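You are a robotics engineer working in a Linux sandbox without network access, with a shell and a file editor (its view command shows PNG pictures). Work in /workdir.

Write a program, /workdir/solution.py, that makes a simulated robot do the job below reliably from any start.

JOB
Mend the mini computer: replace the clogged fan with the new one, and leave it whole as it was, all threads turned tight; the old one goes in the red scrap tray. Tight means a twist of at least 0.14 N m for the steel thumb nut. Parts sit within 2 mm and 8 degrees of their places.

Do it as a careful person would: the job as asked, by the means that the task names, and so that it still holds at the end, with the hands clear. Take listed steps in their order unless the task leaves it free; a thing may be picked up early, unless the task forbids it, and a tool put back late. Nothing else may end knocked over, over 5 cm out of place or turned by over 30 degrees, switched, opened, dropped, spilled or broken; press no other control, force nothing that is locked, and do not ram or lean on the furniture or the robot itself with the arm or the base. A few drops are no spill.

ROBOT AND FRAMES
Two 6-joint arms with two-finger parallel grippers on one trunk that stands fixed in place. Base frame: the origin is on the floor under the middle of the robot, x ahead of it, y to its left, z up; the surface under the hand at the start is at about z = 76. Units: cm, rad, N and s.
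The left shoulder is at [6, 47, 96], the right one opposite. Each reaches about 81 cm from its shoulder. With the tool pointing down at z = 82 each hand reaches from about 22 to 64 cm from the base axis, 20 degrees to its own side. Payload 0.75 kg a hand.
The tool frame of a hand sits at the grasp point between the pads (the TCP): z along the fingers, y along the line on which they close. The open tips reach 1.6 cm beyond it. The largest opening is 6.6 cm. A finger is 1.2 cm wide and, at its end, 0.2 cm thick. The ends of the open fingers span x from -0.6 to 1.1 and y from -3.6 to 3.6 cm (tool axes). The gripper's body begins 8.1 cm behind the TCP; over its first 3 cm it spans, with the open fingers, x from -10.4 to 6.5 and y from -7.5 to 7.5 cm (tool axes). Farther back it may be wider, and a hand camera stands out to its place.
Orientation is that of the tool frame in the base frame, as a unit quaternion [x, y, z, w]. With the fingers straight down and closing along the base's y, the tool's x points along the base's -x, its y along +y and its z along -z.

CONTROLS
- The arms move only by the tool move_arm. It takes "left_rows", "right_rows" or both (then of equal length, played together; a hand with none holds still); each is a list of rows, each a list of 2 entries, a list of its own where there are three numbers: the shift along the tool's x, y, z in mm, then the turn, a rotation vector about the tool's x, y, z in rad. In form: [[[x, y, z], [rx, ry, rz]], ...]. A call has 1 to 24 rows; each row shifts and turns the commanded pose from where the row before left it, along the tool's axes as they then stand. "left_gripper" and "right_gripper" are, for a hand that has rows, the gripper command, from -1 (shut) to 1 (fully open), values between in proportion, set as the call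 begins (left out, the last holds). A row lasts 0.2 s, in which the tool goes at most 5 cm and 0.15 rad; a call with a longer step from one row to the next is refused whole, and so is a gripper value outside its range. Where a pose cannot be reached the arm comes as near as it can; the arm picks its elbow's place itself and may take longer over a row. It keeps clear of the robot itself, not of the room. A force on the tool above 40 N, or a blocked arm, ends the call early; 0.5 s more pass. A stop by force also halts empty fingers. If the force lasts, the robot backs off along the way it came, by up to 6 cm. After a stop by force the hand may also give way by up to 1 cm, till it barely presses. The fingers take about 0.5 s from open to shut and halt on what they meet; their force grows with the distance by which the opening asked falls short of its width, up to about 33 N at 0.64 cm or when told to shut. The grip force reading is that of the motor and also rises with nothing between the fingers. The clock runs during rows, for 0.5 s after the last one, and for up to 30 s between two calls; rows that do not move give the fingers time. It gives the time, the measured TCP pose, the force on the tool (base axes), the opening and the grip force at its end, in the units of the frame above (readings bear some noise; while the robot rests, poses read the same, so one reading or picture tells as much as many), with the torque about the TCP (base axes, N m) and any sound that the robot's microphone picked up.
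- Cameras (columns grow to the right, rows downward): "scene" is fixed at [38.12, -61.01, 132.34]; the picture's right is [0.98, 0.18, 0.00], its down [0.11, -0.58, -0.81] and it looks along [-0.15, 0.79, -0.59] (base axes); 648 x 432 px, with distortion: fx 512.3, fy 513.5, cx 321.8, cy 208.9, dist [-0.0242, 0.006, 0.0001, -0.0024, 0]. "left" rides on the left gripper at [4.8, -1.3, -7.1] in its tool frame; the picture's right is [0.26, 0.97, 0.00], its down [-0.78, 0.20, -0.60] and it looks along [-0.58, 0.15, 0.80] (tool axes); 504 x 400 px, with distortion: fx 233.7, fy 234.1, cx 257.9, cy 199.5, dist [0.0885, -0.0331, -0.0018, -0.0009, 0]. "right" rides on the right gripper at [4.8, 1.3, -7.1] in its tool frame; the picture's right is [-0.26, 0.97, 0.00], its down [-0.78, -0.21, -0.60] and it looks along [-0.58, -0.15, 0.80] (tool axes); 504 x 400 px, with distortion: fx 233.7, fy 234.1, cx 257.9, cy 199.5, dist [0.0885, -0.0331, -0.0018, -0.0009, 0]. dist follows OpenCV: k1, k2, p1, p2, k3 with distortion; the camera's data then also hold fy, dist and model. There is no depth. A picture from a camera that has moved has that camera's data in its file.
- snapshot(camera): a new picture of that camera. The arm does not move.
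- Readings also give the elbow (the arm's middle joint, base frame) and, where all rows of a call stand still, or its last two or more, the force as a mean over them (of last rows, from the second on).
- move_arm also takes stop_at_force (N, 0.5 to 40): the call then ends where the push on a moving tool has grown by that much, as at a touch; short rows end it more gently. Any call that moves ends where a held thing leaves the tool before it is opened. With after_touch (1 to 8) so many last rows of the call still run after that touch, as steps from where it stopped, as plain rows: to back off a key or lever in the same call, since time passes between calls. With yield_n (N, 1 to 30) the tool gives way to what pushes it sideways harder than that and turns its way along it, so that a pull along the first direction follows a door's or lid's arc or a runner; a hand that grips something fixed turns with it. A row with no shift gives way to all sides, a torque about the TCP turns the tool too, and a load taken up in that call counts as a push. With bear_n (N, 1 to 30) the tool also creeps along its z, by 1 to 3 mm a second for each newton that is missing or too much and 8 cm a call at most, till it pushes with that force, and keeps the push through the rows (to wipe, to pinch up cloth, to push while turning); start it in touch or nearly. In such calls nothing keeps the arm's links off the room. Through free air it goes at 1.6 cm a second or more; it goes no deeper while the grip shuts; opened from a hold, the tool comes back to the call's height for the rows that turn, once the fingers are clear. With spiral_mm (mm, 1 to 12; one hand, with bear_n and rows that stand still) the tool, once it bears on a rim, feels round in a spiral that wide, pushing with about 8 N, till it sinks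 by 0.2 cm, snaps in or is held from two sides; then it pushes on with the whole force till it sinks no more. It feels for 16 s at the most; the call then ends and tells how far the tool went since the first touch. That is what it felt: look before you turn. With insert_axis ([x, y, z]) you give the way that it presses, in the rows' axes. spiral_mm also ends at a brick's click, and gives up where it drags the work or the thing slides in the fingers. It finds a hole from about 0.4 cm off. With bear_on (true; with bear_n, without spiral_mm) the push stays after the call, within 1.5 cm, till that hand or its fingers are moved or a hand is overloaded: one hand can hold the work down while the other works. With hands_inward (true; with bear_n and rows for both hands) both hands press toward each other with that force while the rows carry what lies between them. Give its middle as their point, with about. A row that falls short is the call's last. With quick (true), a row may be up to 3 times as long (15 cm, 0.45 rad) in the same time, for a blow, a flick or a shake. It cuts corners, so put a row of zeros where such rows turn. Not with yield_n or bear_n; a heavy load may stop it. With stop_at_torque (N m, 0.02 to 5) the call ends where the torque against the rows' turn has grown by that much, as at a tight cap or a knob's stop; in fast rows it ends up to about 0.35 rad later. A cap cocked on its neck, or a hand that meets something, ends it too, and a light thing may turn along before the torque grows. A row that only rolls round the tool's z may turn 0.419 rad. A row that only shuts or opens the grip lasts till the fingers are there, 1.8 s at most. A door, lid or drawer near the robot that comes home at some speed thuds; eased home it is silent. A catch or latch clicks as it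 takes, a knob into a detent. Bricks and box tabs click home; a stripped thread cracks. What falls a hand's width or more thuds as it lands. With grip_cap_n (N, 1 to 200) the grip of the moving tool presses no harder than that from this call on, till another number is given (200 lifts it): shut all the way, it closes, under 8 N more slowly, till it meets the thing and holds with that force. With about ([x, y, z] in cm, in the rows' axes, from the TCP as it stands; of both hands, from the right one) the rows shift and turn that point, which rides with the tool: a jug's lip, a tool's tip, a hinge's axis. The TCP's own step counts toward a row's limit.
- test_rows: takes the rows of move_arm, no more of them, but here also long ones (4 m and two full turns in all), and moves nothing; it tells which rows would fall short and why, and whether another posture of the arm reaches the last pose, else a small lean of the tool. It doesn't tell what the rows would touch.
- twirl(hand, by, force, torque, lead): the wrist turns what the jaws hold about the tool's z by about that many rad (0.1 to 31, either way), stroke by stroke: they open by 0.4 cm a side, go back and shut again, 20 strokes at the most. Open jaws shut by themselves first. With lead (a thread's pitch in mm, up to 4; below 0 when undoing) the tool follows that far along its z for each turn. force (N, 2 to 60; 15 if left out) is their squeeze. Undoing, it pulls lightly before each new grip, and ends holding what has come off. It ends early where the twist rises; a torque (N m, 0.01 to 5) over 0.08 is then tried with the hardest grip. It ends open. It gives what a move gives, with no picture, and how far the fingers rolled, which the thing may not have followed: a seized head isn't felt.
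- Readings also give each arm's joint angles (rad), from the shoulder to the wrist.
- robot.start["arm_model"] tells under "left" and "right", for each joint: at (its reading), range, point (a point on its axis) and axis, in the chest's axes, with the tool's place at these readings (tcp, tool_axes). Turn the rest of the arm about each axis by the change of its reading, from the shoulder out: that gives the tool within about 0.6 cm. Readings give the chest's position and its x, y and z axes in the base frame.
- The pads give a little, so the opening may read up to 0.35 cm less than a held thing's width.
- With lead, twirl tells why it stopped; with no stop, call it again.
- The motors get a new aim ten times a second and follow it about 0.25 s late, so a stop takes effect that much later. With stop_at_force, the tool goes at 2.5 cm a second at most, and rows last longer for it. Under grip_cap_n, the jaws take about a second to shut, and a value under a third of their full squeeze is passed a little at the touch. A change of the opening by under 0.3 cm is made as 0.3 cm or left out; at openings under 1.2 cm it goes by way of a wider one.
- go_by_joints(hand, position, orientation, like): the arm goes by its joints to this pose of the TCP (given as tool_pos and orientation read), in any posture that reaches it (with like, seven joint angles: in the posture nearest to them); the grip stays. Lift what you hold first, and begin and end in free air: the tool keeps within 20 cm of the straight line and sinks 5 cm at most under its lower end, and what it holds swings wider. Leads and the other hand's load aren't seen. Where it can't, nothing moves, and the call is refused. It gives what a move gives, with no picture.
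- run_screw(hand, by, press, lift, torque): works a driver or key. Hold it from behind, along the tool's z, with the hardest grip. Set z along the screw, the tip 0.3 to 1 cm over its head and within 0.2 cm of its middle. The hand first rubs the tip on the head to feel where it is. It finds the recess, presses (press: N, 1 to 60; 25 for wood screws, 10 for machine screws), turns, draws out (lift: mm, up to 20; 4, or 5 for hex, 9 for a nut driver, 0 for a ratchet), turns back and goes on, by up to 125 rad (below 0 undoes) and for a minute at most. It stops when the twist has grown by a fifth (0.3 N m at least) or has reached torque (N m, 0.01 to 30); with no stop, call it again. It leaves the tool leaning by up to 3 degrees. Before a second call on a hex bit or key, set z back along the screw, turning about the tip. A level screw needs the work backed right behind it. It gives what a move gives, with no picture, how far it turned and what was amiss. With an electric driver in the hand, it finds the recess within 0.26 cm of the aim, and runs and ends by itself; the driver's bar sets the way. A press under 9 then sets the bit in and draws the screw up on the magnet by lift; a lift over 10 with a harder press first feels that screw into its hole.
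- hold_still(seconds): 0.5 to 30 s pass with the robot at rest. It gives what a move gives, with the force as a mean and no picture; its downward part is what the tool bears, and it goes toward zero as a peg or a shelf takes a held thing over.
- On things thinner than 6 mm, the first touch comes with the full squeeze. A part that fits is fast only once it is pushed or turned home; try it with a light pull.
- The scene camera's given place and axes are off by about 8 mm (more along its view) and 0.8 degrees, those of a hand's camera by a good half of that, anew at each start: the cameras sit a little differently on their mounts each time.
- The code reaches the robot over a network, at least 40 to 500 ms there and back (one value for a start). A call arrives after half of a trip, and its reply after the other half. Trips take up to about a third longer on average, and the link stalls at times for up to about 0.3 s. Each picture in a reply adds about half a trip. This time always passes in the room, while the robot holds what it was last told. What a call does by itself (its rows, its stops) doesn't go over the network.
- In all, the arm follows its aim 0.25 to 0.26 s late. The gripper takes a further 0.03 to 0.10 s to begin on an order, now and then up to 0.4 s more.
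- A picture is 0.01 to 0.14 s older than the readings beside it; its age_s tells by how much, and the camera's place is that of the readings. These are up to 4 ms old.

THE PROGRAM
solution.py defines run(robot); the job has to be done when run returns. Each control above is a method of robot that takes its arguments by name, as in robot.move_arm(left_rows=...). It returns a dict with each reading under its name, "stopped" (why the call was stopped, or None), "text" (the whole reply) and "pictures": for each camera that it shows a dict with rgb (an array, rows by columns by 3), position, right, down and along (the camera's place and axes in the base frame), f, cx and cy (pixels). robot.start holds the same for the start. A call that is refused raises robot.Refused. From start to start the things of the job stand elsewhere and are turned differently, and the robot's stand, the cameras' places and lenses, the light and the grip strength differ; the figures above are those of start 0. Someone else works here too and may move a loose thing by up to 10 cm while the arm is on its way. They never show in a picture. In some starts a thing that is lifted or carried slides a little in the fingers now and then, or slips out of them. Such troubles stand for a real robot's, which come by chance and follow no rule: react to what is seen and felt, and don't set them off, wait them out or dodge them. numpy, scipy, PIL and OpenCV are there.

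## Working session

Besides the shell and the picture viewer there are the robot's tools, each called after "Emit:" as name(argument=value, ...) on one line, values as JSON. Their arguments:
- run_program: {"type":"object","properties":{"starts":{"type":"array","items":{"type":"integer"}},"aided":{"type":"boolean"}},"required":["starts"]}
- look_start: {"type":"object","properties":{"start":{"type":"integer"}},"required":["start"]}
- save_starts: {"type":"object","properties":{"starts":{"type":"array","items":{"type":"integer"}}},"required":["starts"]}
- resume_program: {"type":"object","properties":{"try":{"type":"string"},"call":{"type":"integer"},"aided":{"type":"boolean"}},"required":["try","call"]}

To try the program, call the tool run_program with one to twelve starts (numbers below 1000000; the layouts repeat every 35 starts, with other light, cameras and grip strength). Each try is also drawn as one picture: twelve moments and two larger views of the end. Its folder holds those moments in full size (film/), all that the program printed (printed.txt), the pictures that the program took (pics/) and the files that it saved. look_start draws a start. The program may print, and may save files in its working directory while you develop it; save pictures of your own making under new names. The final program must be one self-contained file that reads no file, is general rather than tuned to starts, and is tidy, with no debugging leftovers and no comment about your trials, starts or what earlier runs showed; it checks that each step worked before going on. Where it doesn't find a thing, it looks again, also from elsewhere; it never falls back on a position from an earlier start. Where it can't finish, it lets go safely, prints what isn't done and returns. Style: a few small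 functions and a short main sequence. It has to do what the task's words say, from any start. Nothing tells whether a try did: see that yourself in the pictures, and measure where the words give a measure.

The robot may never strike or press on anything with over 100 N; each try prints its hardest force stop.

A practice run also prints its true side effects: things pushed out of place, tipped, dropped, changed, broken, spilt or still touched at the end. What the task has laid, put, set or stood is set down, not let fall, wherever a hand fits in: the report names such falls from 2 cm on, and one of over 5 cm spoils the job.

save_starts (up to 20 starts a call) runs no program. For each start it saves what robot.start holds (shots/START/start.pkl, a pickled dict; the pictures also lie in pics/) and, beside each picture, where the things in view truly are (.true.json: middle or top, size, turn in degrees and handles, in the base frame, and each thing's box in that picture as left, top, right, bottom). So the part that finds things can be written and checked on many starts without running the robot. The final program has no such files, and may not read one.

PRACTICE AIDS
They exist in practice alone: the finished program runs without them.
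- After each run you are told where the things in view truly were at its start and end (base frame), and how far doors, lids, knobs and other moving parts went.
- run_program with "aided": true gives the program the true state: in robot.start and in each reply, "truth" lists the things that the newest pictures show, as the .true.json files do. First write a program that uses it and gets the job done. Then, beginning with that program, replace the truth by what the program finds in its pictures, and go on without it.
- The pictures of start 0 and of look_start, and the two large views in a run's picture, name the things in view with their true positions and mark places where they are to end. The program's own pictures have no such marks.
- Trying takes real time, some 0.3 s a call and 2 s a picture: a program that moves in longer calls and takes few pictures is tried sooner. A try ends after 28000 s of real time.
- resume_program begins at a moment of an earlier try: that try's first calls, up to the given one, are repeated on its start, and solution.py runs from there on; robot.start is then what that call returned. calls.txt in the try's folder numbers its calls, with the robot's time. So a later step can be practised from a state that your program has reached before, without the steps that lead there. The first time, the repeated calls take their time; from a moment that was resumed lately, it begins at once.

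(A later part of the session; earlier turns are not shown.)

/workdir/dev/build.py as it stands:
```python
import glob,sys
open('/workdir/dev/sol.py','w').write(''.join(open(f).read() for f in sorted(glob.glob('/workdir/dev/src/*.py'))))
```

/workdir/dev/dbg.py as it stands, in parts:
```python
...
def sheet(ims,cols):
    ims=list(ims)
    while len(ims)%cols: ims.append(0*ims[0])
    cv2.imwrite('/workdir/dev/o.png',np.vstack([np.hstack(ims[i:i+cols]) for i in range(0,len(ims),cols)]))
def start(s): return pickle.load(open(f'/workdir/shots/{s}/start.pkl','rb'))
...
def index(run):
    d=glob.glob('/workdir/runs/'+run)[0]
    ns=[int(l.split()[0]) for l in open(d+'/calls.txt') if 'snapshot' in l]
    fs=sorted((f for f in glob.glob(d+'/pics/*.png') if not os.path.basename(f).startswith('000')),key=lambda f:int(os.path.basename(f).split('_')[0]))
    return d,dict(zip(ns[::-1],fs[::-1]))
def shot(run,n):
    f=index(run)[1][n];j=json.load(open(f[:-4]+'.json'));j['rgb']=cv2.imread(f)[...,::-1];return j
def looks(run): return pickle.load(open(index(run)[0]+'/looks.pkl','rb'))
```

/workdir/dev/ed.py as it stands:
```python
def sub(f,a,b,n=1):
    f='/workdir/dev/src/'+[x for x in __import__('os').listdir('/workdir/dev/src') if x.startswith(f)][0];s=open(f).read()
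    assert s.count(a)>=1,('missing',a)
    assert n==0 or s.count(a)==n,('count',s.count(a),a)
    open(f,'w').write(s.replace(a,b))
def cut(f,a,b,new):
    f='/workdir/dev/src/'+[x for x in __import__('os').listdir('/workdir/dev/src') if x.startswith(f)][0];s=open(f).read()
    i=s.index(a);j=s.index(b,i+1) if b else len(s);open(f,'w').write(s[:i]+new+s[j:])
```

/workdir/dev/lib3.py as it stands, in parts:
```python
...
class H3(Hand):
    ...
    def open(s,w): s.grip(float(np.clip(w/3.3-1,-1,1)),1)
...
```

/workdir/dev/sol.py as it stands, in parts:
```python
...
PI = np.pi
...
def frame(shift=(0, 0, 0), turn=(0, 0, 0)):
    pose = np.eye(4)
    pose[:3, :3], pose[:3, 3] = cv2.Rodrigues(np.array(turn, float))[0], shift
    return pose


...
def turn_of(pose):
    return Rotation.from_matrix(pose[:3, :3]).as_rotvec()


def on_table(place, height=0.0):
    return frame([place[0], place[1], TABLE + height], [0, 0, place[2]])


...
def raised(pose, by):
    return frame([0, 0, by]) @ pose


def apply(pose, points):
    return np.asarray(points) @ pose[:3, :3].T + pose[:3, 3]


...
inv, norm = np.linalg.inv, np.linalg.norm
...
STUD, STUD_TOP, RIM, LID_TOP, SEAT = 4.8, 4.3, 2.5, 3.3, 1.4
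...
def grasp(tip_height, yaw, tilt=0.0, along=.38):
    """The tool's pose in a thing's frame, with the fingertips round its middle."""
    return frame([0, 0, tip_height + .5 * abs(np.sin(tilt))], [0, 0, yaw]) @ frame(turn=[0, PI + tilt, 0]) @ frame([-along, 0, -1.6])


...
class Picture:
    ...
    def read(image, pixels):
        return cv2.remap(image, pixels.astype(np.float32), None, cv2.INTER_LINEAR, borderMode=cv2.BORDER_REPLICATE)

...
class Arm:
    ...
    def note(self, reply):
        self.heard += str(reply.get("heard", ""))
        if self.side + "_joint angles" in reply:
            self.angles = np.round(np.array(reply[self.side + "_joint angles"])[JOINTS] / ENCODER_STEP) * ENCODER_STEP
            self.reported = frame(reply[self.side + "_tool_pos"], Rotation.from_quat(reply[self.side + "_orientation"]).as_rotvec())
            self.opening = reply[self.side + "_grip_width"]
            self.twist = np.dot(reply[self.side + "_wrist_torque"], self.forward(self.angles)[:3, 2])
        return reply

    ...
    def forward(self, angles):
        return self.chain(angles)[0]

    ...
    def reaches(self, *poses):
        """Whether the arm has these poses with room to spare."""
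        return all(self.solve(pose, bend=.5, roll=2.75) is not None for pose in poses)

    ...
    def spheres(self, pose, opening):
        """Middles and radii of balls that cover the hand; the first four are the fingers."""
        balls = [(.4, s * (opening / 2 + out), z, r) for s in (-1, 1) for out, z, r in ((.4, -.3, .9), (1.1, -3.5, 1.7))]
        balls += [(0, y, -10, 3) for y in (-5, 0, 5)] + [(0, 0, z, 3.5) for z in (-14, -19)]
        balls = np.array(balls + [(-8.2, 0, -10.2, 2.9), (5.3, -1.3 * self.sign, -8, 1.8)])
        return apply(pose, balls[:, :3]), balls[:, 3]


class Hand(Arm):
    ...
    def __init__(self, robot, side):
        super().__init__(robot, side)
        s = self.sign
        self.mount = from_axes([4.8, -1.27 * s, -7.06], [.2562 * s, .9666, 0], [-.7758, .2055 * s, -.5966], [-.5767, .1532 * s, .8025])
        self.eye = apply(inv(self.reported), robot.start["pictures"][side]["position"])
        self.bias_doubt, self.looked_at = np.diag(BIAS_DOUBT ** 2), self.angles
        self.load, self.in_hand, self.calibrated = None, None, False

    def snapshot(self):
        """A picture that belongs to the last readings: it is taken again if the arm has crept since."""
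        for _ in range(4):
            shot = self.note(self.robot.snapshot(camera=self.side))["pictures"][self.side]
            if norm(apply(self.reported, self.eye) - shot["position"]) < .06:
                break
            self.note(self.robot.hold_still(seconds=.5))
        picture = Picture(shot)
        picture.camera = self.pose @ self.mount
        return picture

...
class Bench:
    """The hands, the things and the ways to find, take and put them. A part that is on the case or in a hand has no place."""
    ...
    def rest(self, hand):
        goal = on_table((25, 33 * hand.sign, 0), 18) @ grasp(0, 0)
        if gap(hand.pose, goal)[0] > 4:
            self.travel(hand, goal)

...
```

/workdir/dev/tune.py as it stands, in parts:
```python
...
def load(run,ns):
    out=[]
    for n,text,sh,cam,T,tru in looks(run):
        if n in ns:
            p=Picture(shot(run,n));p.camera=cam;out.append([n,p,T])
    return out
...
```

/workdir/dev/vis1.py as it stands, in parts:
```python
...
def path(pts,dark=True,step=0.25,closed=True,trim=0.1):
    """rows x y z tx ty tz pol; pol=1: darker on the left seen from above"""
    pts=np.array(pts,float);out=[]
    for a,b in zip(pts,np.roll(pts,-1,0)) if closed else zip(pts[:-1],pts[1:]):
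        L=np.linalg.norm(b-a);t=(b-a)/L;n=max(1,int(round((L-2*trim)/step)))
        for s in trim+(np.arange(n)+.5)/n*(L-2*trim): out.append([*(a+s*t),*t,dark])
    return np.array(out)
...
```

Emit:
run_program(starts=[0,5,10,6,9,28], aided=true)

```text
start 0: the program ran to its end; ended at 1966 s after 1298 calls; force stops 0; side effects: none; picture: runs/032_start0/film.png
truly, at the start (base frame, cm): mini computer case middle [44.2, 10.8, 78.1], turned -102.0 degrees; vented lid middle [44.2, 10.8, 78.9], turned -102.0 degrees; new fan middle [34.3, 5.3, 76.5], turned 152.0 degrees; steel thumb nut middle [45.2, 15.5, 80.0], turned -102.0 degrees; steel thumb nut middle [43.2, 6.2, 80.0], turned -102.0 degrees; clogged fan middle [44.2, 10.8, 77.9], turned -102.0 degrees; red scrap tray top [39.0, -14.7, 76.4], turned -72.0 degrees; red scrap tray middle [39.0, -14.7, 77.1], turned -72.0 degrees; empty white reel middle [53.5, -9.5, 77.2], turned -70.0 degrees; kitchen scale tare button middle [62.4, -2.5, 77.9], slid to -0.0 (shut 0.0, open 0.2); mug middle [63.0, -17.0, 80.7], turned -120.0 degrees; top desk drawer middle [48.5, -1.9, 61.8], slid to 0.0 (shut 0.0, open 36.0); soldering iron middle [66.1, 34.4, 79.9], turned -90.0 degrees; kitchen scale middle [71.0, 3.0, 76.9], turned -90.0 degrees
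truly, at the end (base frame, cm): mini computer case middle [42.8, 11.0, 78.1], turned -93.0 degrees; vented lid middle [39.7, 31.4, 76.4], turned -174.0 degrees; new fan middle [42.8, 11.0, 77.9], turned -3.0 degrees; steel thumb nut middle [36.5, 17.0, 76.6], turned 17.0 degrees; steel thumb nut middle [39.3, 22.9, 76.6], turned -174.0 degrees; clogged fan middle [39.1, -14.5, 76.9], turned 94.0 degrees; red scrap tray top [39.1, -14.6, 76.4], turned -72.0 degrees; red scrap tray middle [39.1, -14.6, 77.1], turned -72.0 degrees; empty white reel middle [53.5, -9.5, 77.2], turned -70.0 degrees; green practice board middle [59.5, 46.5, 77.4], turned -90.0 degrees; steel board holder middle [59.5, 46.5, 76.7], turned -90.0 degrees; soldering iron middle [66.1, 34.4, 79.9], turned -90.0 degrees
truly, parts that move: kitchen scale tare button slides from 0 (shut) to 2 (open) mm: -0 at the start, -0 to -0 on the way, -0 at the end; top desk drawer slides from 0 (shut) to 360 (open) mm: 0 at the start, 0 to 0 on the way, 0 at the end; middle desk drawer slides from 0 (shut) to 360 (open) mm: 0 at the start, 0 to 0 on the way, 0 at the end
699 pull_old_fan: the old fan does not come out
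983 put_on_lid: the case is not where it was
1081 put_on_lid: the case is not where it was
1181 put_on_lid: the case is not where it was
1259 put_on_lid: the case is out of sight
1296 Not done: put on lid, put on nut, tighten nut, put on nut, tighten nut, put case back
calls 1298 t 1965.7 cpu 73 0:0 1:88 2:88 3:304 4:564 5:628 6:773 7:839 8:908

start 5: the program ran to its end; ended at 961 s after 913 calls; force stops 0; side effects: mc old fan is still touched; picture: runs/032_start5/film.png
truly, at the start (base frame, cm): mini computer case middle [36.5, 3.7, 78.1], turned -152.0 degrees; vented lid middle [36.5, 3.7, 78.9], turned -152.0 degrees; new fan middle [45.1, -9.9, 76.5], turned 38.0 degrees; steel thumb nut middle [40.7, 6.0, 80.0], turned -152.0 degrees; steel thumb nut middle [32.2, 1.5, 80.0], turned -152.0 degrees; clogged fan middle [36.5, 3.7, 77.9], turned -152.0 degrees; red scrap tray top [32.6, -9.5, 76.4], turned 100.0 degrees; red scrap tray middle [32.6, -9.5, 77.1], turned 100.0 degrees; empty white reel middle [48.5, -24.5, 77.2], turned -70.0 degrees; kitchen scale tare button middle [57.4, -17.5, 77.9], slid to -0.0 (shut 0.0, open 0.2); mug middle [58.0, -32.0, 80.7], turned -120.0 degrees; kitchen scale middle [66.0, -12.0, 76.9], turned -90.0 degrees; soldering iron middle [61.1, 19.4, 79.9], turned -90.0 degrees; green practice board middle [54.5, 31.5, 77.4], turned -90.0 degrees; steel board holder middle [54.5, 31.5, 76.7], turned -90.0 degrees; water bottle middle [72.0, -33.0, 86.6], turned -70.0 degrees
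truly, at the end (base frame, cm): mini computer case middle [24.8, 32.9, 94.7], turned -89.0 degrees; vented lid middle [33.0, 27.2, 76.4], turned 122.0 degrees; new fan middle [45.1, -9.9, 76.5], turned 38.0 degrees; steel thumb nut middle [35.1, 12.7, 76.6], turned 11.0 degrees; steel thumb nut middle [31.1, 17.5, 76.6], turned -171.0 degrees; clogged fan middle [24.8, 32.9, 94.5], turned -89.0 degrees; red scrap tray top [32.6, -9.5, 76.4], turned 100.0 degrees; empty white reel middle [48.5, -24.5, 77.2], turned -70.0 degrees; red scrap tray middle [32.6, -9.5, 77.1], turned 100.0 degrees; mug middle [58.0, -32.0, 80.7], turned -120.0 degrees; kitchen scale tare button middle [57.4, -17.5, 77.9], slid to -0.0 (shut 0.0, open 0.2); top desk drawer middle [43.5, -16.9, 61.8], slid to 0.0 (shut 0.0, open 36.0)
truly, parts that move: kitchen scale tare button slides from 0 (shut) to 2 (open) mm: -0 at the start, -0 to -0 on the way, -0 at the end; top desk drawer slides from 0 (shut) to 360 (open) mm: 0 at the start, 0 to 0 on the way, 0 at the end; soldering switch slides from 0 (shut) to 12 (open) mm: 0 at the start, 0 to 0 on the way, 0 at the end
894 pull_old_fan: stopped in row 5 (right hand): the arm was blocked; the commanded pose is now the measured one
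909 Not done: pull old fan, scrap old fan, fit new fan, put on lid, put on nut, tighten nut, put on nut, tighten nut, put case back
calls 913 t 961.3 cpu 39 0:0 1:94 2:94 3:365 4:651 5:718

start 10: the program ran to its end; ended at 612 s after 496 calls; force stops 0; side effects: mc lid is still touched; picture: runs/032_start10/film.png
truly, at the start (base frame, cm): mini computer case middle [35.5, 6.9, 78.1], turned -57.0 degrees; vented lid middle [35.5, 6.9, 78.9], turned -57.0 degrees; new fan middle [39.0, -11.1, 76.5], turned 87.0 degrees; steel thumb nut middle [32.9, 10.9, 80.0], turned -57.0 degrees; steel thumb nut middle [38.1, 2.8, 80.0], turned -57.0 degrees; clogged fan middle [35.5, 6.9, 77.9], turned -57.0 degrees; red scrap tray top [52.0, 6.1, 76.4], turned -76.0 degrees; empty white reel middle [53.5, -9.5, 77.2], turned -70.0 degrees; red scrap tray middle [52.0, 6.1, 77.1], turned -76.0 degrees
truly, at the end (base frame, cm): mini computer case middle [35.7, 7.4, 78.1], turned -48.0 degrees; vented lid middle [35.7, 7.4, 82.4], turned -48.0 degrees; new fan middle [39.0, -11.1, 76.5], turned 87.0 degrees; steel thumb nut middle [41.7, 13.5, 76.6], turned -1.0 degrees; steel thumb nut middle [35.6, 18.4, 76.6], turned -141.0 degrees; clogged fan middle [35.7, 7.4, 77.9], turned -48.0 degrees; red scrap tray top [52.0, 6.1, 76.4], turned -76.0 degrees; red scrap tray middle [52.0, 6.1, 77.1], turned -76.0 degrees; empty white reel middle [53.5, -9.5, 77.2], turned -70.0 degrees; top desk drawer middle [48.5, -1.9, 61.8], slid to 0.0 (shut 0.0, open 36.0); kitchen scale tare button middle [62.4, -2.5, 77.9], slid to -0.0 (shut 0.0, open 0.2); kitchen scale middle [71.0, 3.0, 76.9], turned -90.0 degrees; mug middle [63.0, -17.0, 80.7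], turned -120.0 degrees; soldering iron lead middle [77.3, 21.6, 76.6]
truly, parts that move: top desk drawer slides from 0 (shut) to 360 (open) mm: 0 at the start, 0 to 0 on the way, 0 at the end; kitchen scale tare button slides from 0 (shut) to 2 (open) mm: -0 at the start, -0 to -0 on the way, -0 at the end; middle desk drawer slides from 0 (shut) to 360 (open) mm: 0 at the start, 0 to 0 on the way, 0 at the end
Traceback (most recent call last):
  File "/workdir/dev/sol.py", line 769, in park
    _, place = self.best_place(hand, thing, inv(hand.in_hand), places, cost(places) - np.minimum(self.room(thing, places), 2) * 2)
                                                                                                 ~~~~~~~~~^^^^^^^^^^^^^^^
  File "/workdir/dev/sol.py", line 709, in room
    room = self.top.room(np.array([places[:, :2] + k * ends for k in (-1, 0, 1)]), self.others(thing), thing).min(0)
           ~~~~~~~~~~~~~^^^^^^^^^^^^^^^^^^^^^^^^^^^^^^^^^^^^^^^^^^^^^^^^^^^^^^^^^^^^^^^^^^^^^^^^^^^^^^^^^^^^^
  File "/workdir/dev/sol.py", line 584, in room
    return Picture.read(room, (points[..., 1::-1] - self.CORNER[::-1]) / self.CELL)
           ~~~~~~~~~~~~^^^^^^^^^^^^^^^^^^^^^^^^^^^^^^^^^^^^^^^^^^^^^^^^^^^^^^^^^^^^
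  File "/workdir/dev/sol.py", line 179, in read
    return cv2.remap(image, pixels.astype(np.float32), None, cv2.INTER_LINEAR, borderMode=cv2.BORDER_REPLICATE)
           ~~~~~~~~~^^^^^^^^^^^^^^^^^^^^^^^^^^^^^^^^^^^^^^^^^^^^^^^^^^^^^^^^^^^^^^^^^^^^^^^^^^^^^^^^^^^^^^^^^^^
cv2.error: OpenCV(4.12.0) /io/opencv/modules/imgproc/src/imgwarp.cpp:1703: error: (-215:Assertion failed) !_map1.empty() in function 'remap'

calls 496 t 612.3 cpu 26 0:0 1:106 2:106 3:239 4:478

start 6: the program ran to its end; ended at 910 s after 785 calls; force stops 0; side effects: none; picture: runs/032_start6/film.png
truly, at the start (base frame, cm): mini computer case middle [46.0, 2.4, 78.1], turned -107.0 degrees; vented lid middle [46.0, 2.4, 78.9], turned -107.0 degrees; new fan middle [37.5, -8.3, 76.5], turned 103.0 degrees; steel thumb nut middle [47.4, 7.0, 80.0], turned -107.0 degrees; steel thumb nut middle [44.6, -2.2, 80.0], turned -107.0 degrees; clogged fan middle [46.0, 2.4, 77.9], turned -107.0 degrees; red scrap tray top [36.1, -20.5, 76.4], turned 12.0 degrees; red scrap tray middle [36.1, -20.5, 77.1], turned 12.0 degrees; empty white reel middle [48.5, -24.5, 77.2], turned -70.0 degrees; soldering iron middle [61.1, 19.4, 79.9], turned -90.0 degrees; soldering iron rest middle [61.0, 21.0, 78.3], turned -90.0 degrees; green practice board middle [54.5, 31.5, 77.4], turned -90.0 degrees; kitchen scale tare button middle [57.4, -17.5, 77.9], slid to -0.0 (shut 0.0, open 0.2); steel board holder middle [54.5, 31.5, 76.7], turned -90.0 degrees; mug middle [58.0, -32.0, 80.7], turned -120.0 degrees
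truly, at the end (base frame, cm): mini computer case middle [43.7, 8.1, 78.1], turned -127.0 degrees; vented lid middle [34.4, 21.8, 76.4], turned -151.0 degrees; new fan middle [37.5, -8.3, 76.5], turned 103.0 degrees; steel thumb nut middle [38.4, 13.8, 76.6], turned 15.0 degrees; steel thumb nut middle [34.3, 8.7, 76.6], turned -175.0 degrees; clogged fan middle [43.7, 8.1, 77.9], turned -127.0 degrees; red scrap tray top [36.1, -20.5, 76.4], turned 12.0 degrees; red scrap tray middle [36.1, -20.5, 77.1], turned 12.0 degrees; empty white reel middle [48.5, -24.5, 77.2], turned -70.0 degrees; steel board holder middle [54.5, 31.5, 76.7], turned -90.0 degrees; mug middle [58.0, -32.0, 80.7], turned -120.0 degrees; top desk drawer middle [43.5, -16.9, 61.8], slid to 0.0 (shut 0.0, open 36.0); soldering iron rest middle [61.0, 21.0, 78.3], turned -90.0 degrees
truly, parts that move: kitchen scale tare button slides from 0 (shut) to 2 (open) mm: -0 at the start, -0 to -0 on the way, -0 at the end; top desk drawer slides from 0 (shut) to 360 (open) mm: 0 at the start, 0 to 0 on the way, 0 at the end; soldering switch slides from 0 (shut) to 12 (open) mm: 0 at the start, 0 to 0 on the way, 0 at the end
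715 pull_old_fan: the case is out of sight
740 pull_old_fan: the case is out of sight
760 pull_old_fan: the case is out of sight
778 pull_old_fan: the case is out of sight
784 Not done: pull old fan, scrap old fan, fit new fan, put on lid, put on nut, tighten nut, put on nut, tighten nut, put case back
calls 785 t 909.9 cpu 37 0:0 1:70 2:126 3:363 4:629 5:694

start 9: the program ran to its end; ended at 781 s after 706 calls; force stops 0; side effects: none; picture: runs/032_start9/film.png
truly, at the start (base frame, cm): mini computer case middle [43.4, 16.3, 78.1], turned -22.0 degrees; vented lid middle [43.4, 16.3, 78.9], turned -22.0 degrees; new fan middle [35.3, -0.2, 76.5], turned 135.0 degrees; steel thumb nut middle [38.9, 18.1, 80.0], turned -22.0 degrees; steel thumb nut middle [47.8, 14.5, 80.0], turned -22.0 degrees; clogged fan middle [43.4, 16.3, 77.9], turned -22.0 degrees; red scrap tray top [37.7, -10.2, 76.4], turned -86.0 degrees; red scrap tray middle [37.7, -10.2, 77.1], turned -86.0 degrees; empty white reel middle [48.5, -4.5, 77.2], turned -70.0 degrees; soldering iron middle [61.1, 39.5, 79.9], turned -90.0 degrees; green practice board middle [54.5, 51.5, 77.4], turned -90.0 degrees; steel board holder middle [54.5, 51.5, 76.7], turned -90.0 degrees; soldering iron rest middle [61.0, 41.0, 78.3], turned -90.0 degrees; mug middle [58.0, -12.0, 80.7], turned -120.0 degrees; kitchen scale tare button middle [57.4, 2.5, 77.9], slid to -0.0 (shut 0.0, open 0.2); lid middle [72.0, -13.0, 97.0], turned -70.0 degrees
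truly, at the end (base frame, cm): mini computer case middle [43.0, 16.9, 78.1], turned -9.0 degrees; vented lid middle [31.6, 8.9, 76.4], turned -89.0 degrees; new fan middle [35.3, -0.2, 76.5], turned 135.0 degrees; steel thumb nut middle [32.5, 18.7, 76.6], turned 15.0 degrees; steel thumb nut middle [32.4, 25.9, 76.6], turned -177.0 degrees; clogged fan middle [43.0, 16.9, 77.9], turned -9.0 degrees; red scrap tray top [37.7, -10.2, 76.4], turned -86.0 degrees; red scrap tray middle [37.7, -10.2, 77.1], turned -86.0 degrees; green practice board middle [54.5, 51.5, 77.4], turned -90.0 degrees; soldering iron middle [61.1, 39.5, 79.9], turned -90.0 degrees; steel board holder middle [54.5, 51.5, 76.7], turned -90.0 degrees; empty white reel middle [48.5, -4.5, 77.2], turned -70.0 degrees; soldering iron rest middle [61.0, 41.0, 78.3], turned -90.0 degrees; mug middle [58.0, -12.0, 80.7], turned -120.0 degrees
truly, parts that move: kitchen scale tare button slides from 0 (shut) to 2 (open) mm: -0 at the start, -0 to -0 on the way, -0 at the end; top desk drawer slides from 0 (shut) to 360 (open) mm: 0 at the start, 0 to 0 on the way, 0 at the end
637 pull_old_fan: the case is not where it was
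663 pull_old_fan: the case is out of sight
674 pull_old_fan: the case is out of sight
699 pull_old_fan: the case is out of sight
705 Not done: pull old fan, scrap old fan, fit new fan, put on lid, put on nut, tighten nut, put on nut, tighten nut, put case back
calls 706 t 780.5 cpu 43 0:0 1:82 2:82 3:321 4:552 5:616

start 28: the program ran to its end; ended at 141 s after 131 calls; force stops 0; side effects: none; picture: runs/032_start28/film.png
truly, at the start (base frame, cm): mini computer case middle [43.7, -5.9, 78.1], turned -140.0 degrees; vented lid middle [43.7, -5.9, 78.9], turned -140.0 degrees; new fan middle [50.0, -17.2, 76.5], turned 158.0 degrees; steel thumb nut middle [47.4, -2.9, 80.0], turned -140.0 degrees; steel thumb nut middle [40.0, -9.0, 80.0], turned -140.0 degrees; clogged fan middle [43.7, -5.9, 77.9], turned -140.0 degrees; red scrap tray top [30.6, -17.1, 76.4], turned -162.0 degrees; red scrap tray middle [30.6, -17.1, 77.1], turned -162.0 degrees; empty white reel middle [38.2, -30.4, 77.2], turned -115.0 degrees; kitchen scale tare button middle [49.4, -31.7, 77.9], slid to -0.0 (shut 0.0, open 0.2); mug middle [39.6, -42.4, 80.7], turned -165.0 degrees; kitchen scale middle [59.4, -33.9, 76.9], turned -135.0 degrees; water bottle middle [48.8, -53.0, 86.6], turned -115.0 degrees; top desk drawer middle [40.0, -21.5, 61.8], slid to 0.0 (shut 0.0, open 36.0)
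truly, at the end (base frame, cm): mini computer case middle [43.7, -5.9, 78.1], turned -140.0 degrees; vented lid middle [43.7, -5.9, 78.9], turned -140.0 degrees; new fan middle [50.0, -17.2, 76.5], turned 158.0 degrees; steel thumb nut middle [47.4, -2.9, 80.0], turned -140.0 degrees; steel thumb nut middle [40.0, -9.0, 80.0], turned -140.0 degrees; clogged fan middle [43.7, -5.9, 77.9], turned -140.0 degrees; red scrap tray top [30.6, -17.1, 76.4], turned -162.0 degrees; empty white reel middle [38.2, -30.4, 77.2], turned -115.0 degrees; mug middle [39.6, -42.4, 80.7], turned -165.0 degrees; red scrap tray middle [30.6, -17.1, 77.1], turned -162.0 degrees; kitchen scale tare button middle [49.4, -31.7, 77.9], slid to -0.0 (shut 0.0, open 0.2); water bottle middle [48.8, -53.0, 86.6], turned -115.0 degrees; top desk drawer middle [40.0, -21.5, 61.8], slid to 0.0 (shut 0.0, open 36.0); kitchen scale middle [59.4, -33.9, 76.9], turned -135.0 degrees
truly, parts that move: kitchen scale tare button slides from 0 (shut) to 2 (open) mm: -0 at the start, -0 to -0 on the way, -0 at the end; top desk drawer slides from 0 (shut) to 360 (open) mm: 0 at the start, 0 to 0 on the way, 0 at the end
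106 bring_case_near: the case is out of reach
112 bring_case_near: the case is out of reach
118 bring_case_near: the case is out of reach
124 bring_case_near: the case is out of reach
130 Not done: bring case near, take off nut, take off nut, take off lid, pull old fan, scrap old fan, fit new fan, put on lid, put on nut, tighten nut, put on nut, tighten nut, put case back
calls 131 t 140.5 cpu 12 0:0 1:106
```

```bash
cd /workdir/runs; for r in 032_*; do echo $r $(grep -c " hold " $r/log.txt) $(grep -c " look \| load " $r/log.txt); done; sed -n 1,40p 032_start5/log.txt | cut -c1-120| sed 's/  */ /g'; python - <<'E'
import sys;sys.path.insert(0,'/workdir/dev')
from dbg import *
np.set_printoptions(precision=3)
C=pickle.load(open('032_start5/calls.pkl','rb'))
for n,name,h,a in C[:12]:
    s=shot('032_start5',n);print(n,h.side,inv(h.reported)[:3]@np.r_[s['position'],1],h.eye)
E
```

```text
032_start0 416 114
032_start10 133 42
032_start28 38 6
032_start5 305 78
032_start6 245 63
032_start9 187 75
 0 0.0 === STEP 0 look_round
 0 0.0 rest left
 1 3.2 rest right
 3 6.5 spot tray 
 3 6.5 spot case 
 3 6.5 spot new fan 
 3 6.5 rest left
 5 15.9 grip right 6.6 6.59
 7 17.2 grip right 2.2 2.15
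 8 17.2 calibrate right True [ 5.21 1.46 -7.4 ]
 9 18.7 grip right 6.6 6.55
 10 18.7 look right tray True s 0.93 n 64 [32.29 -9.19 -1.37] err [-0.31 0.31 0. ] 1.4 tilt 0 tool [ 3.44 -2.01 12
 13 25.6 grip right 6.6 6.55
 14 25.6 look right tray True s 0.75 n 72 [32.34 -9.25 -1.37] err [-0.26 0.25 0. ] 1.3 tilt 0 tool [ 2.24 2.21 12
 18 36.3 grip right 6.6 6.55
 19 36.3 look right tray True s 0.84 n 70 [32.24 -9.01 -1.39] err [-0.36 0.49 0. ] 0.3 tilt 0 tool [-0.76 -0.6 12
 20 36.3 rest right
 23 45.6 grip left 6.6 6.59
 25 45.6 hold {'seconds': 0.5}
 27 46.9 hold {'seconds': 0.5}
 29 48.2 hold {'seconds': 0.5}
 31 49.5 hold {'seconds': 0.5}
 32 52.0 grip left 2.2 2.22
 34 52.0 hold {'seconds': 0.5}
 36 53.3 hold {'seconds': 0.5}
 38 54.6 hold {'seconds': 0.5}
 40 55.9 hold {'seconds': 0.5}
 40 57.3 calibrate left True [ 4.64 -1.17 -6.74]
 41 58.4 grip left 6.6 6.59
 43 58.4 hold {'seconds': 0.5}
 45 59.7 hold {'seconds': 0.5}
 47 61.0 hold {'seconds': 0.5}
 49 62.3 hold {'seconds': 0.5}
 49 63.7 look left case True s 0.87 n 284 [36.21 2.97 0.48] err [-0.29 -0.73 0. ] -0.4 tilt 0 tool [-1.13 5.03 1
 51 63.7 hold {'seconds': 0.5}
 53 65.8 hold {'seconds': 0.5}
 55 67.1 hold {'seconds': 0.5}
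 57 68.5 hold {'seconds': 0.5}
 59 75.3 grip left 6.6 6.59
 61 75.3 hold {'seconds': 0.5}
10 right [ 4.793  1.266 -7.042] [ 4.776  1.274 -7.022]
14 right [ 4.807  1.264 -7.012] [ 4.776  1.274 -7.022]
19 right [ 4.799  1.269 -7.024] [ 4.776  1.274 -7.022]Traceback (most recent call last):
  File "<stdin>", line 6, in <module>
  File "/workdir/dev/dbg.py", line 34, in shot
    f=index(run)[1][n];j=json.load(open(f[:-4]+'.json'));j['rgb']=cv2.imread(f)[...,::-1];return j
      ~~~~~~~~~~~~~^^^
KeyError: 49
```

```bash
cd /workdir/runs; python - <<'E'
import sys;sys.path.insert(0,'/workdir/dev')
from dbg import *
np.set_printoptions(precision=3)
for run in ('032_start5','032_start0'):
  C=pickle.load(open(run+'/calls.pkl','rb'));L={l[0]:l[2] for l in looks(run)}
  for n,name,h,a in C[3:40:5]:
    if n in L: s=L[n];print(n,h.side,inv(h.reported)[:3]@np.r_[s['position'],1],h.eye)
for k in range(0,35,5):
    s=start(k)
    print([inv(frame(s[d+'_tool_pos'],Rotation.from_quat(s[d+'_orientation']).as_rotvec()))[:3]@np.r_[s['pictures'][d]['position'],1] for d in ('left','right')])
E
```

```text
49 left [ 4.875 -1.247 -7.112] [ 4.838 -1.194 -7.077]
106 left [ 4.77  -1.217 -7.074] [ 4.838 -1.194 -7.077]
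142 left [ 4.752 -1.233 -7.1  ] [ 4.838 -1.194 -7.077]
201 left [ 4.787 -1.288 -7.152] [ 4.838 -1.194 -7.077]
252 left [ 4.761 -1.22  -7.156] [ 4.838 -1.194 -7.077]
297 left [ 4.795 -1.218 -7.097] [ 4.838 -1.194 -7.077]
376 left [ 4.814 -1.306 -7.122] [ 4.838 -1.194 -7.077]
431 left [ 4.802 -1.366 -7.12 ] [ 4.838 -1.194 -7.077]
43 left [ 4.77  -1.208 -7.09 ] [ 4.773 -1.197 -7.139]
117 left [ 4.756 -1.293 -7.108] [ 4.773 -1.197 -7.139]
193 left [ 4.709 -1.353 -7.154] [ 4.773 -1.197 -7.139]
334 left [ 4.865 -1.233 -7.119] [ 4.773 -1.197 -7.139]
403 left [ 4.842 -1.199 -7.115] [ 4.773 -1.197 -7.139]
469 left [ 4.84  -1.218 -7.132] [ 4.773 -1.197 -7.139]
[array([ 4.773, -1.197, -7.139]), array([ 4.793,  1.256, -6.977])]
[array([ 4.838, -1.194, -7.077]), array([ 4.776,  1.274, -7.022])]
[array([ 4.753, -1.233, -7.102]), array([ 4.79 ,  1.293, -7.022])]
[array([ 4.85 , -1.288, -7.114]), array([ 4.832,  1.274, -7.012])]
[array([ 4.834, -1.337, -7.11 ]), array([ 4.792,  1.274, -7.022])]
[array([ 4.85 , -1.333, -7.102]), array([ 4.792,  1.29 , -7.035])]
[array([ 4.75 , -1.262, -7.112]), array([ 4.782,  1.264, -6.982])]
```

```bash
cd /workdir/runs; python - <<'E'
import sys;sys.path.insert(0,'/workdir/dev')
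from dbg import *
np.set_printoptions(precision=3)
for run in ('032_start5','032_start0','032_start6','032_start9'):
  C=pickle.load(open(run+'/calls.pkl','rb'));L={l[0]:l[2] for l in looks(run)}
  for side in ('left','right'):
    E=np.array([inv(h.forward(h.angles))[:3]@np.r_[L[n]['position'],1] for n,name,h,a in C if n in L and h.side==side])
    print(run,side,len(E),np.median(E,0),E.std(0),np.sort(norm(E-np.median(E,0),axis=1))[-4:])
E
for r in 032_start0; do awk '$1>=628 && $1<=773 || $1>=900' $r/log.txt | grep -v "hold \|press left [06] \|grip left [03]\|regrip\|roll left" | cut -c1-150 | sed 's/  */ /g' | head -70; done
```

```text
032_start5 left 69 [ 4.803 -1.283 -7.086] [0.045 0.061 0.048] [0.133 0.138 0.163 0.164]
032_start5 right 9 [ 4.809  1.34  -7.037] [0.031 0.033 0.029] [0.065 0.068 0.072 0.092]
032_start0 left 97 [ 4.807 -1.279 -7.091] [0.048 0.059 0.047] [0.146 0.151 0.173 0.181]
032_start0 right 17 [ 4.798  1.242 -6.999] [0.052 0.059 0.055] [0.106 0.128 0.155 0.185]
032_start6 left 52 [ 4.789 -1.26  -7.089] [0.045 0.038 0.05 ] [0.13  0.135 0.139 0.149]
032_start6 right 11 [ 4.832  1.279 -7.045] [0.032 0.037 0.029] [0.074 0.074 0.084 0.098]
032_start9 left 62 [ 4.795 -1.307 -7.096] [0.061 0.065 0.041] [0.155 0.158 0.168 0.175]
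032_start9 right 13 [ 4.781  1.211 -7.043] [0.046 0.064 0.035] [0.095 0.101 0.117 0.118]
 628 924.6 look left lid True s 0.91 n 244 [41.34 30.84 -0.01] err [ 0.94 -0.16 0. ] -4.5 tilt 0 tool [-0.48 0.19 5.68]
 628 924.6 === STEP 5 pull_old_fan
 628 924.6 plan_pull 
 628 924.6 rest left
 631 934.3 grip right 0 0.0
 631 934.3 approach right case [-6.95 0. 3.49] 2.2
 632 939.2 find right case
 640 947.9 look right case True s 0.70 n 260 [42.52 11.52 1.54] err [-0.38 0.62 0. ] 1.3 tilt 0 tool [-7.31 -0.48 9.71]
 649 959.6 look right case True s 0.68 n 184 [42.51 11.37 1.54] err [-0.39 0.47 0. ] 1.1 tilt 0 tool [-6.62 0.1 5.6 ]
 658 970.1 look right case True s 0.69 n 184 [42.48 11.34 1.54] err [-0.42 0.44 0. ] 1.0 tilt 0 tool [-6.95 -0.05 5.32]
 660 974.5 press right 0 F 0.6 z 79.91
 661 975.9 press right 8 F 7.9 z 79.65
 662 977.2 grip left 5 5.0
 662 977.2 approach left case [ 0. -0.38 3.35] 3
 663 981.2 find left case
 668 985.3 look left case True s 0.80 n 226 [44.08 10.65 1.43] err [ 1.18 -0.35 0. ] -4.8 tilt 0 tool [0.75 1.26 9.72]
 675 994.7 look left case True s 0.81 n 212 [44.19 10.76 1.43] err [ 1.29 -0.24 0. ] -5.0 tilt 0 tool [-0.04 -0.44 6.22]
 679 1000.0 look left case True s 0.79 n 197 [44.13 10.77 1.43] err [ 1.23 -0.23 0. ] -5.3 tilt 0 tool [ 0.01 -0.38 4.41]
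 688 1011.1 look left case True s 0.77 n 188 [44.11 10.87 1.43] err [ 1.21 -0.13 0. ] -5.2 tilt 0 tool [-0.05 -0.39 3.26]
 688 1011.1 lift_from_case old fan [0. 0. 1.4] 1.5
 694 1020.6 left_behind False
 696 1025.2 !! move_arm ['heard: pop'] None ['heard']
 696 1025.2 press right 0 F -0.9 z 78.48
 698 1030.0 rest right
 699 1034.5 PRINT pull_old_fan: the old fan does not come out
 699 1034.5 recover 
 701 1037.2 grip left 4.88 4.87
 703 1041.1 press right 0 F 1.6 z 95.83
 704 1042.4 grip right 1.0 1.01
 705 1044.2 plan_pull 
 705 1044.2 rest left
 707 1050.0 grip right 0 0.0
 707 1050.0 approach right case [-6.95 0. 3.49] 2.2
 708 1054.9 find right case
 716 1063.3 look right case True s 0.69 n 262 [42.5 11.53 1.54] err [-0.3 0.53 0. ] 1.0 tilt 0 tool [-7.4 -0.62 8.82]
 725 1074.9 look right case True s 0.73 n 189 [42.39 11.51 1.54] err [-0.41 0.51 0. ] 1.0 tilt 0 tool [-6.73 -0.09 5.85]
 734 1085.2 look right case True s 0.76 n 188 [42.37 11.43 1.53] err [-0.43 0.43 0. ] 0.9 tilt 0 tool [-6.89 -0.19 5.5 ]
 743 1095.3 look right case True s 0.70 n 184 [42.42 11.5 1.53] err [-0.38 0.5 0. ] 0.9 tilt 0 tool [-6.93 0.08 5.57]
 745 1099.8 press right 0 F -1.2 z 79.95
 746 1101.1 press right 8 F 7.2 z 79.91
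 747 1102.2 grip left 5 4.87
 747 1102.2 approach left case [ 0. -0.38 3.35] 3
 748 1106.2 find left case
 749 1106.2 look left case True s 0.75 n 214 [43.83 10.8 1.42] err [ 1.03 -0.2 0. ] -5.5 tilt 0 tool [0.57 1.35 8.98]
 752 1111.2 look left case True s 0.79 n 209 [43.86 10.94 1.42] err [ 1.06 -0.06 0. ] -5.5 tilt 0 tool [-0.06 -0.38 6.2 ]
 756 1116.6 look left case True s 0.79 n 198 [43.88 10.9 1.42] err [ 1.08 -0.1 0. ] -5.5 tilt 0 tool [-0.09 -0.48 4.62]
 765 1127.7 look left case True s 0.76 n 188 [43.82 10.95 1.42] err [ 1.02 -0.05 0. ] -5.5 tilt 0 tool [-0.03 -0.45 3.14]
 765 1127.7 lift_from_case old fan [0. 0. 1.4] 1.5
 769 1134.7 left_behind True
 770 1136.7 press right 0 F 1.1 z 79.98
 772 1141.6 rest right
 773 1146.2 === STEP 6 scrap_old_fan
 773 1146.2 pass_on old fan right
 773 1146.2 park left 
 901 1360.0 look left case True s 0.88 n 172 [43.75 10.89 1.42] err [ 0.95 -0.11 0. ] -5.6 tilt 0 tool [ 0.06 -0.23 4.19]
 903 1364.4 press left 12 F 13.6 z 79.50
 904 1365.8 press left 17 F 15.2 z 79.46
 905 1367.1 !! move_arm ['heard: snap'] None ['heard']
 905 1367.1 press left 20 F 21.1 z 79.38
 905 1367.1 release left 4.5
 907 1369.8 grip left 4.8 4.79
 908 1372.3 === STEP 8 put_on_lid
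 908 1372.3 take_upright lid 
 908 1372.3 take left lid [-0.38 0. 1.9 ]
 908 1372.3 rest right
 909 1373.8 grip left 7.3 6.58
 909 1373.8 approach left lid [-0.38 0. 1.9 ] 1.1
 912 1383.5 find left lid
 920 1392.0 look left lid True s 0.82 n 182 [46.71 28.71 -0.02] err [ 0.61 -0.69 0. ] -5.0 tilt 0 tool [-5.74 2.05 7.09]
 930 1405.4 look left lid True s 0.90 n 218 [46.95 29.12 -0.02] err [ 0.85 -0.28 0. ] -5.3 tilt 0 tool [-0.55 -0.61 3.02]
```

```bash
cd /workdir/dev; python - <<'E'
from dbg import *
d=[]
for run in ('032_start5','032_start0','032_start6','032_start9'):
    ix=index(run)[1]
    for n in ix:
        if n+2 in ix and n-2 not in ix and 'hold' in open(index(run)[0]+'/calls.txt').read().split('\n')[n]:
            a,b=(np.array(json.load(open(ix[k][:-4]+'.json'))['position']) for k in (n,n+2));d.append(norm(a-b))
print(len(d),np.sort(d)[-12:],np.median(d))
def near(run,n):
    ix=index(run)[1];k=max(k for k in ix if k<=n);im=cv2.imread(ix[k]);im=(255*(im/255)**.7).astype(np.uint8);cv2.putText(im,run[4:]+' '+str(k),(4,16),0,.55,(0,255,255),2);return im[:330]
sheet([near('032_start0',n) for n in (658,688,694)]+[near('032_start6',n) for n in (704,715,740)]+[near('032_start9',n) for n in (623,663,674)],3)
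E
cd ../runs; for r in 5 6 9; do awk '/STEP 5/{f=1} f' 032_start$r/log.txt | grep -v "hold \|press left [06] \|grip \|regrip\|roll left\|rest\|plan_pull\|find\|recover" | cut -c1-150 | sed 's/  */ /g' | head -$((r==5?22:7)); done
```

```text
252 [0.05 0.05 0.05 0.06 0.06 0.06 0.06 0.06 0.07 0.07 0.08 0.09] 0.01999999999999802
 718 772.1 === STEP 5 pull_old_fan
 720 778.8 approach right case [-6.73 0.71 3.49] 2.2
 729 788.3 look right case True s 0.75 n 200 [34.82 4.72 0.69] err [-0.38 -0.08 0. ] -0.7 tilt 0 tool [-7.01 0.13 9.67]
 737 794.5 look right case True s 0.77 n 161 [34.92 4.71 0.68] err [-0.28 -0.09 0. ] -1.3 tilt 0 tool [-6.68 0.64 7.55]
 746 801.4 look right case True s 0.77 n 161 [34.94 4.65 0.68] err [-0.26 -0.15 0. ] -1.3 tilt 0 tool [-6.54 0.74 7.44]
 755 808.1 look right case True s 0.79 n 161 [34.93 4.67 0.67] err [-0.27 -0.13 0. ] -1.5 tilt 0 tool [-6.53 0.77 7.41]
 764 814.8 look right case True s 0.79 n 155 [34.96 4.71 0.67] err [-0.24 -0.09 0. ] -1.6 tilt 0 tool [-6.57 0.73 7.37]
 773 821.8 look right case True s 0.80 n 165 [34.93 4.68 0.67] err [-0.27 -0.12 0. ] -1.5 tilt 0 tool [-6.39 0.79 7.43]
 775 824.1 press right 0 F -5.1 z 85.63
 776 825.1 press right 8 F -0.7 z 85.42
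 777 826.2 approach left case [ 0. -0.38 3.35] 3
 779 830.0 look left case True s 0.83 n 232 [34.83 4.39 0.66] err [-0.37 -0.41 0. ] -2.1 tilt 0 tool [ 0.57 -0.19 9.05]
 788 838.5 look left case True s 0.80 n 216 [34.81 4.41 0.66] err [-0.39 -0.39 0. ] -2.1 tilt 0 tool [ 0.11 -0.55 6.54]
 790 840.2 look left case True s 0.80 n 214 [34.84 4.43 0.67] err [-0.36 -0.37 0. ] -1.9 tilt 0 tool [ 0.08 -0.53 6.25]
 799 847.8 look left case True s 0.76 n 208 [34.82 4.41 0.66] err [-0.38 -0.39 0. ] -2.0 tilt 0 tool [ 0.11 -0.69 4.93]
 808 854.9 look left case True s 0.77 n 202 [34.81 4.46 0.66] err [-0.39 -0.34 0. ] -2.0 tilt 0 tool [ 0.14 -0.49 4.67]
 817 862.0 look left case True s 0.76 n 202 [34.8 4.43 0.66] err [-0.4 -0.37 0. ] -1.9 tilt 0 tool [ 0.18 -0.43 4.6 ]
 826 869.0 look left case True s 0.77 n 202 [34.82 4.48 0.66] err [-0.38 -0.32 0. ] -2.0 tilt 0 tool [ 0.21 -0.48 4.62]
 835 875.9 look left case True s 0.76 n 202 [34.81 4.51 0.66] err [-0.39 -0.29 0. ] -2.0 tilt 0 tool [ 0.21 -0.45 4.64]
 844 883.1 look left case True s 0.75 n 200 [34.83 4.47 0.66] err [-0.37 -0.33 0. ] -2.0 tilt 0 tool [ 0.21 -0.64 3.94]
 853 890.3 look left case True s 0.74 n 198 [34.81 4.49 0.66] err [-0.39 -0.31 0. ] -2.0 tilt 0 tool [ 0.24 -0.59 3.73]
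 862 897.3 look left case True s 0.74 n 197 [34.81 4.48 0.66] err [-0.39 -0.32 0. ] -2.0 tilt 0 tool [ 0.25 -0.56 3.64]
 694 800.6 === STEP 5 pull_old_fan
 696 807.7 approach right case [-6.48 -0.98 3.49] 2.2
 705 818.5 look right case True s 0.81 n 137 [43.37 8.04 0.92] err [-0.33 -0.06 0. ] -0.5 tilt 0 tool [-5.76 -1.66 9.6 ]
 715 828.6 look right case False s 0.11 n 61 [43.37 8.04 0.92] err [-0.33 -0.06 0. ] -0.5 tilt 0 tool [-6.57 -1. 5.71]
 715 828.6 PRINT pull_old_fan: the case is out of sight
 719 833.5 press right 0 F 0.2 z 81.72
 722 837.7 approach right case [-6.48 -0.98 3.49] 2.2
 616 658.3 === STEP 5 pull_old_fan
 619 665.7 approach right case [-6.48 -0.98 3.49] 2.2
 628 676.1 look right case False s 0.06 n 94 [42.75 16.87 -0.16] err [-0.25 -0.03 0. ] -0.3 tilt 0 tool [-7.17 -1. 9.13]
 630 681.3 look right case False s 0.00 n 0 [42.75 16.87 -0.16] err [-0.25 -0.03 0. ] -0.3 tilt 0 tool [ -8.6 -23.6 15.09]
 632 686.9 look right case False s 0.13 n 67 [42.75 16.87 -0.16] err [-0.25 -0.03 0. ] -0.3 tilt 0 tool [ -5.43 -20.42 16.02]
 635 696.4 look right case False s 0.00 n 0 [42.75 16.87 -0.16] err [-0.25 -0.03 0. ] -0.3 tilt 0 tool [ -9.86 -19.19 15.65]
 637 701.6 spot case 
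```

View /workdir/dev/o.png

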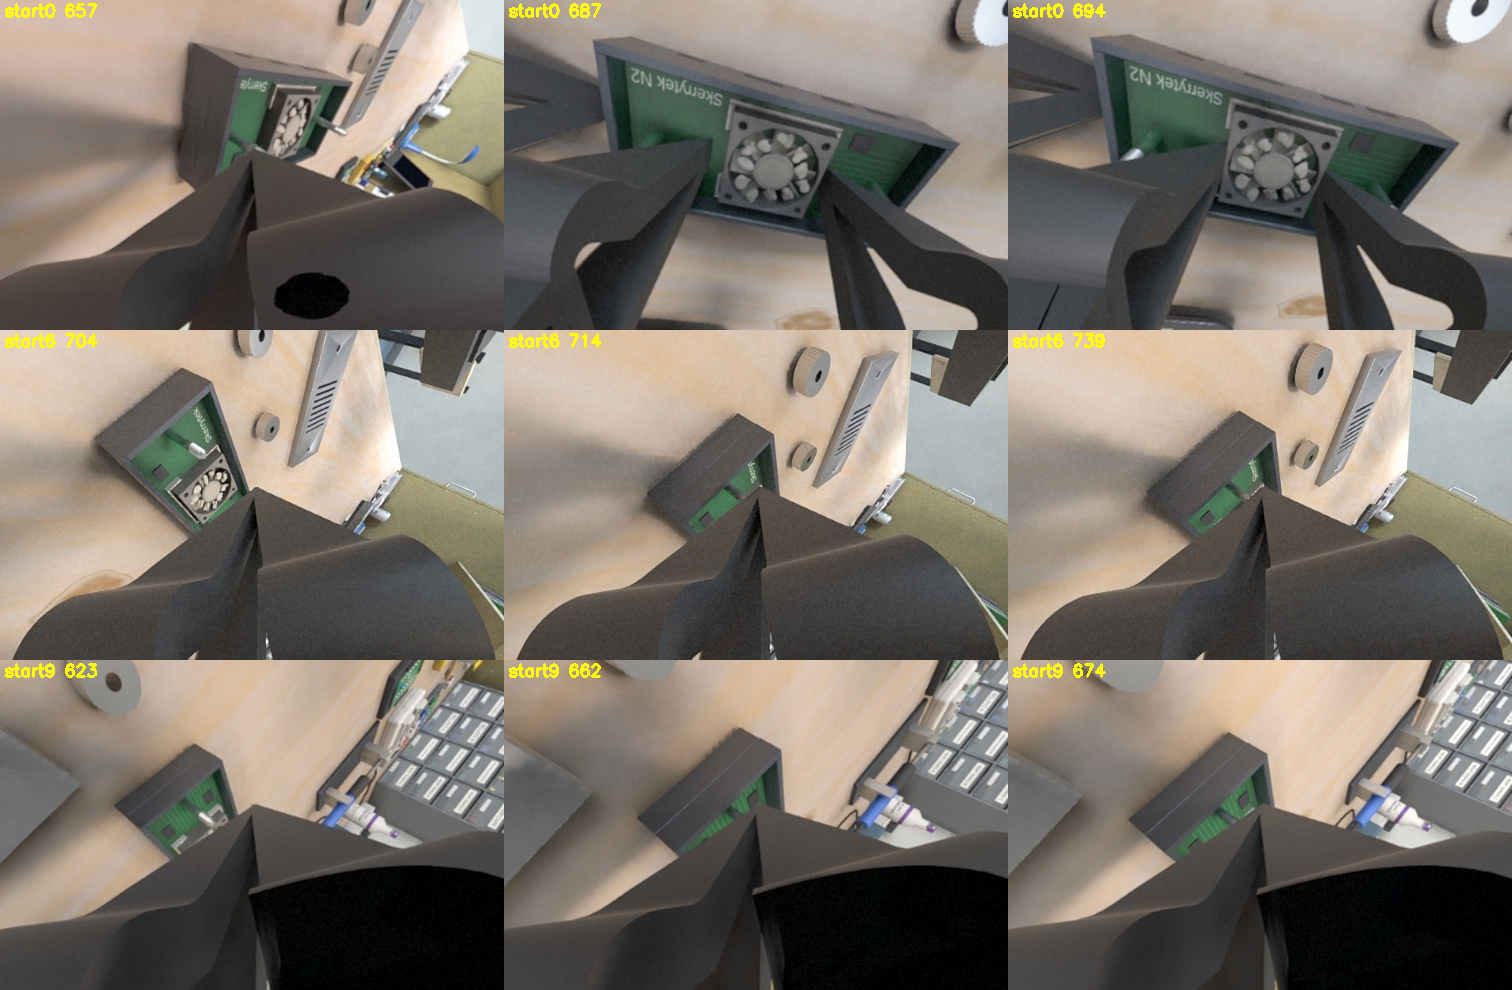

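```bash
cd /workdir/dev; python - <<'E'
from ed import *
sub('d','''            self.reported = frame(reply[self.side + "_tool_pos"], Rotation.from_quat(reply[self.side + "_orientation"]).as_rotvec())
''','')
sub('e','''        self.eye = apply(inv(self.reported), robot.start["pictures"][side]["position"])
''','')
sub('e','''norm(apply(self.reported, self.eye) - shot["position"]) < .06''','''norm(apply(self.forward(self.angles), [4.8, -1.27 * self.sign, -7.06]) - shot["position"]) < .25''')
E
python build.py; cat > /workdir/solution.py <<'E'
import sys,pickle
sys.path.insert(0,'/workdir/dev')
from dbg import *
def run(robot):
    b=Bench(robot)
    for h in b.hands: b.rest(h)
    rng=np.random.default_rng(0);out=[];texts={}
    L,R=b.hands
    def rows(h,pose):
        ps=[h.forward(h.aim),raised(pose,7),pose]
        return [[(10*s[:3,3]).tolist(),turn_of(s).tolist()] for s in (inv(a)@c for a,c in zip(ps,ps[1:]))]
    while len(out)<330:
        C=on_table((rng.uniform(33,46),rng.uniform(0,14),rng.uniform(-PI,PI)))
        tw=rng.choice([0,.25,.5,-.25,-.5]);pull=C@grasp(SEAT+.35,PI/2,tw)
        th=rng.uniform(-1.1,.85);e=rng.choice([-1,1]);push=C@frame([e*STUD,0,3.6],[0,0,rng.uniform(-PI,PI)])@frame(turn=[0,PI+th,0])@frame([-.38,0,-1.])
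        if not(L.reaches(pull,raised(pull,7)) and R.reaches(push,raised(push,7))): continue
        m,r=R.spheres(push,.5);m2,r2=L.spheres(pull,5)
        D=norm(m[:,None]-m2,axis=2)-r[:,None]-r2;apart=D[4:].min()
        if not -3<apart<4: continue
        try: t=robot.test_rows(left_rows=rows(L,pull),right_rows=rows(R,push))
        except robot.Refused as x: t=dict(text='REF '+str(x))
        out.append((C,pull,push,apart,t))
        if len(out)<5: print(round(apart,1),{k:v for k,v in t.items() if k!='pictures'})
    pickle.dump(out,open('probe.pkl','wb'))
E
```

```text
(no output)
```

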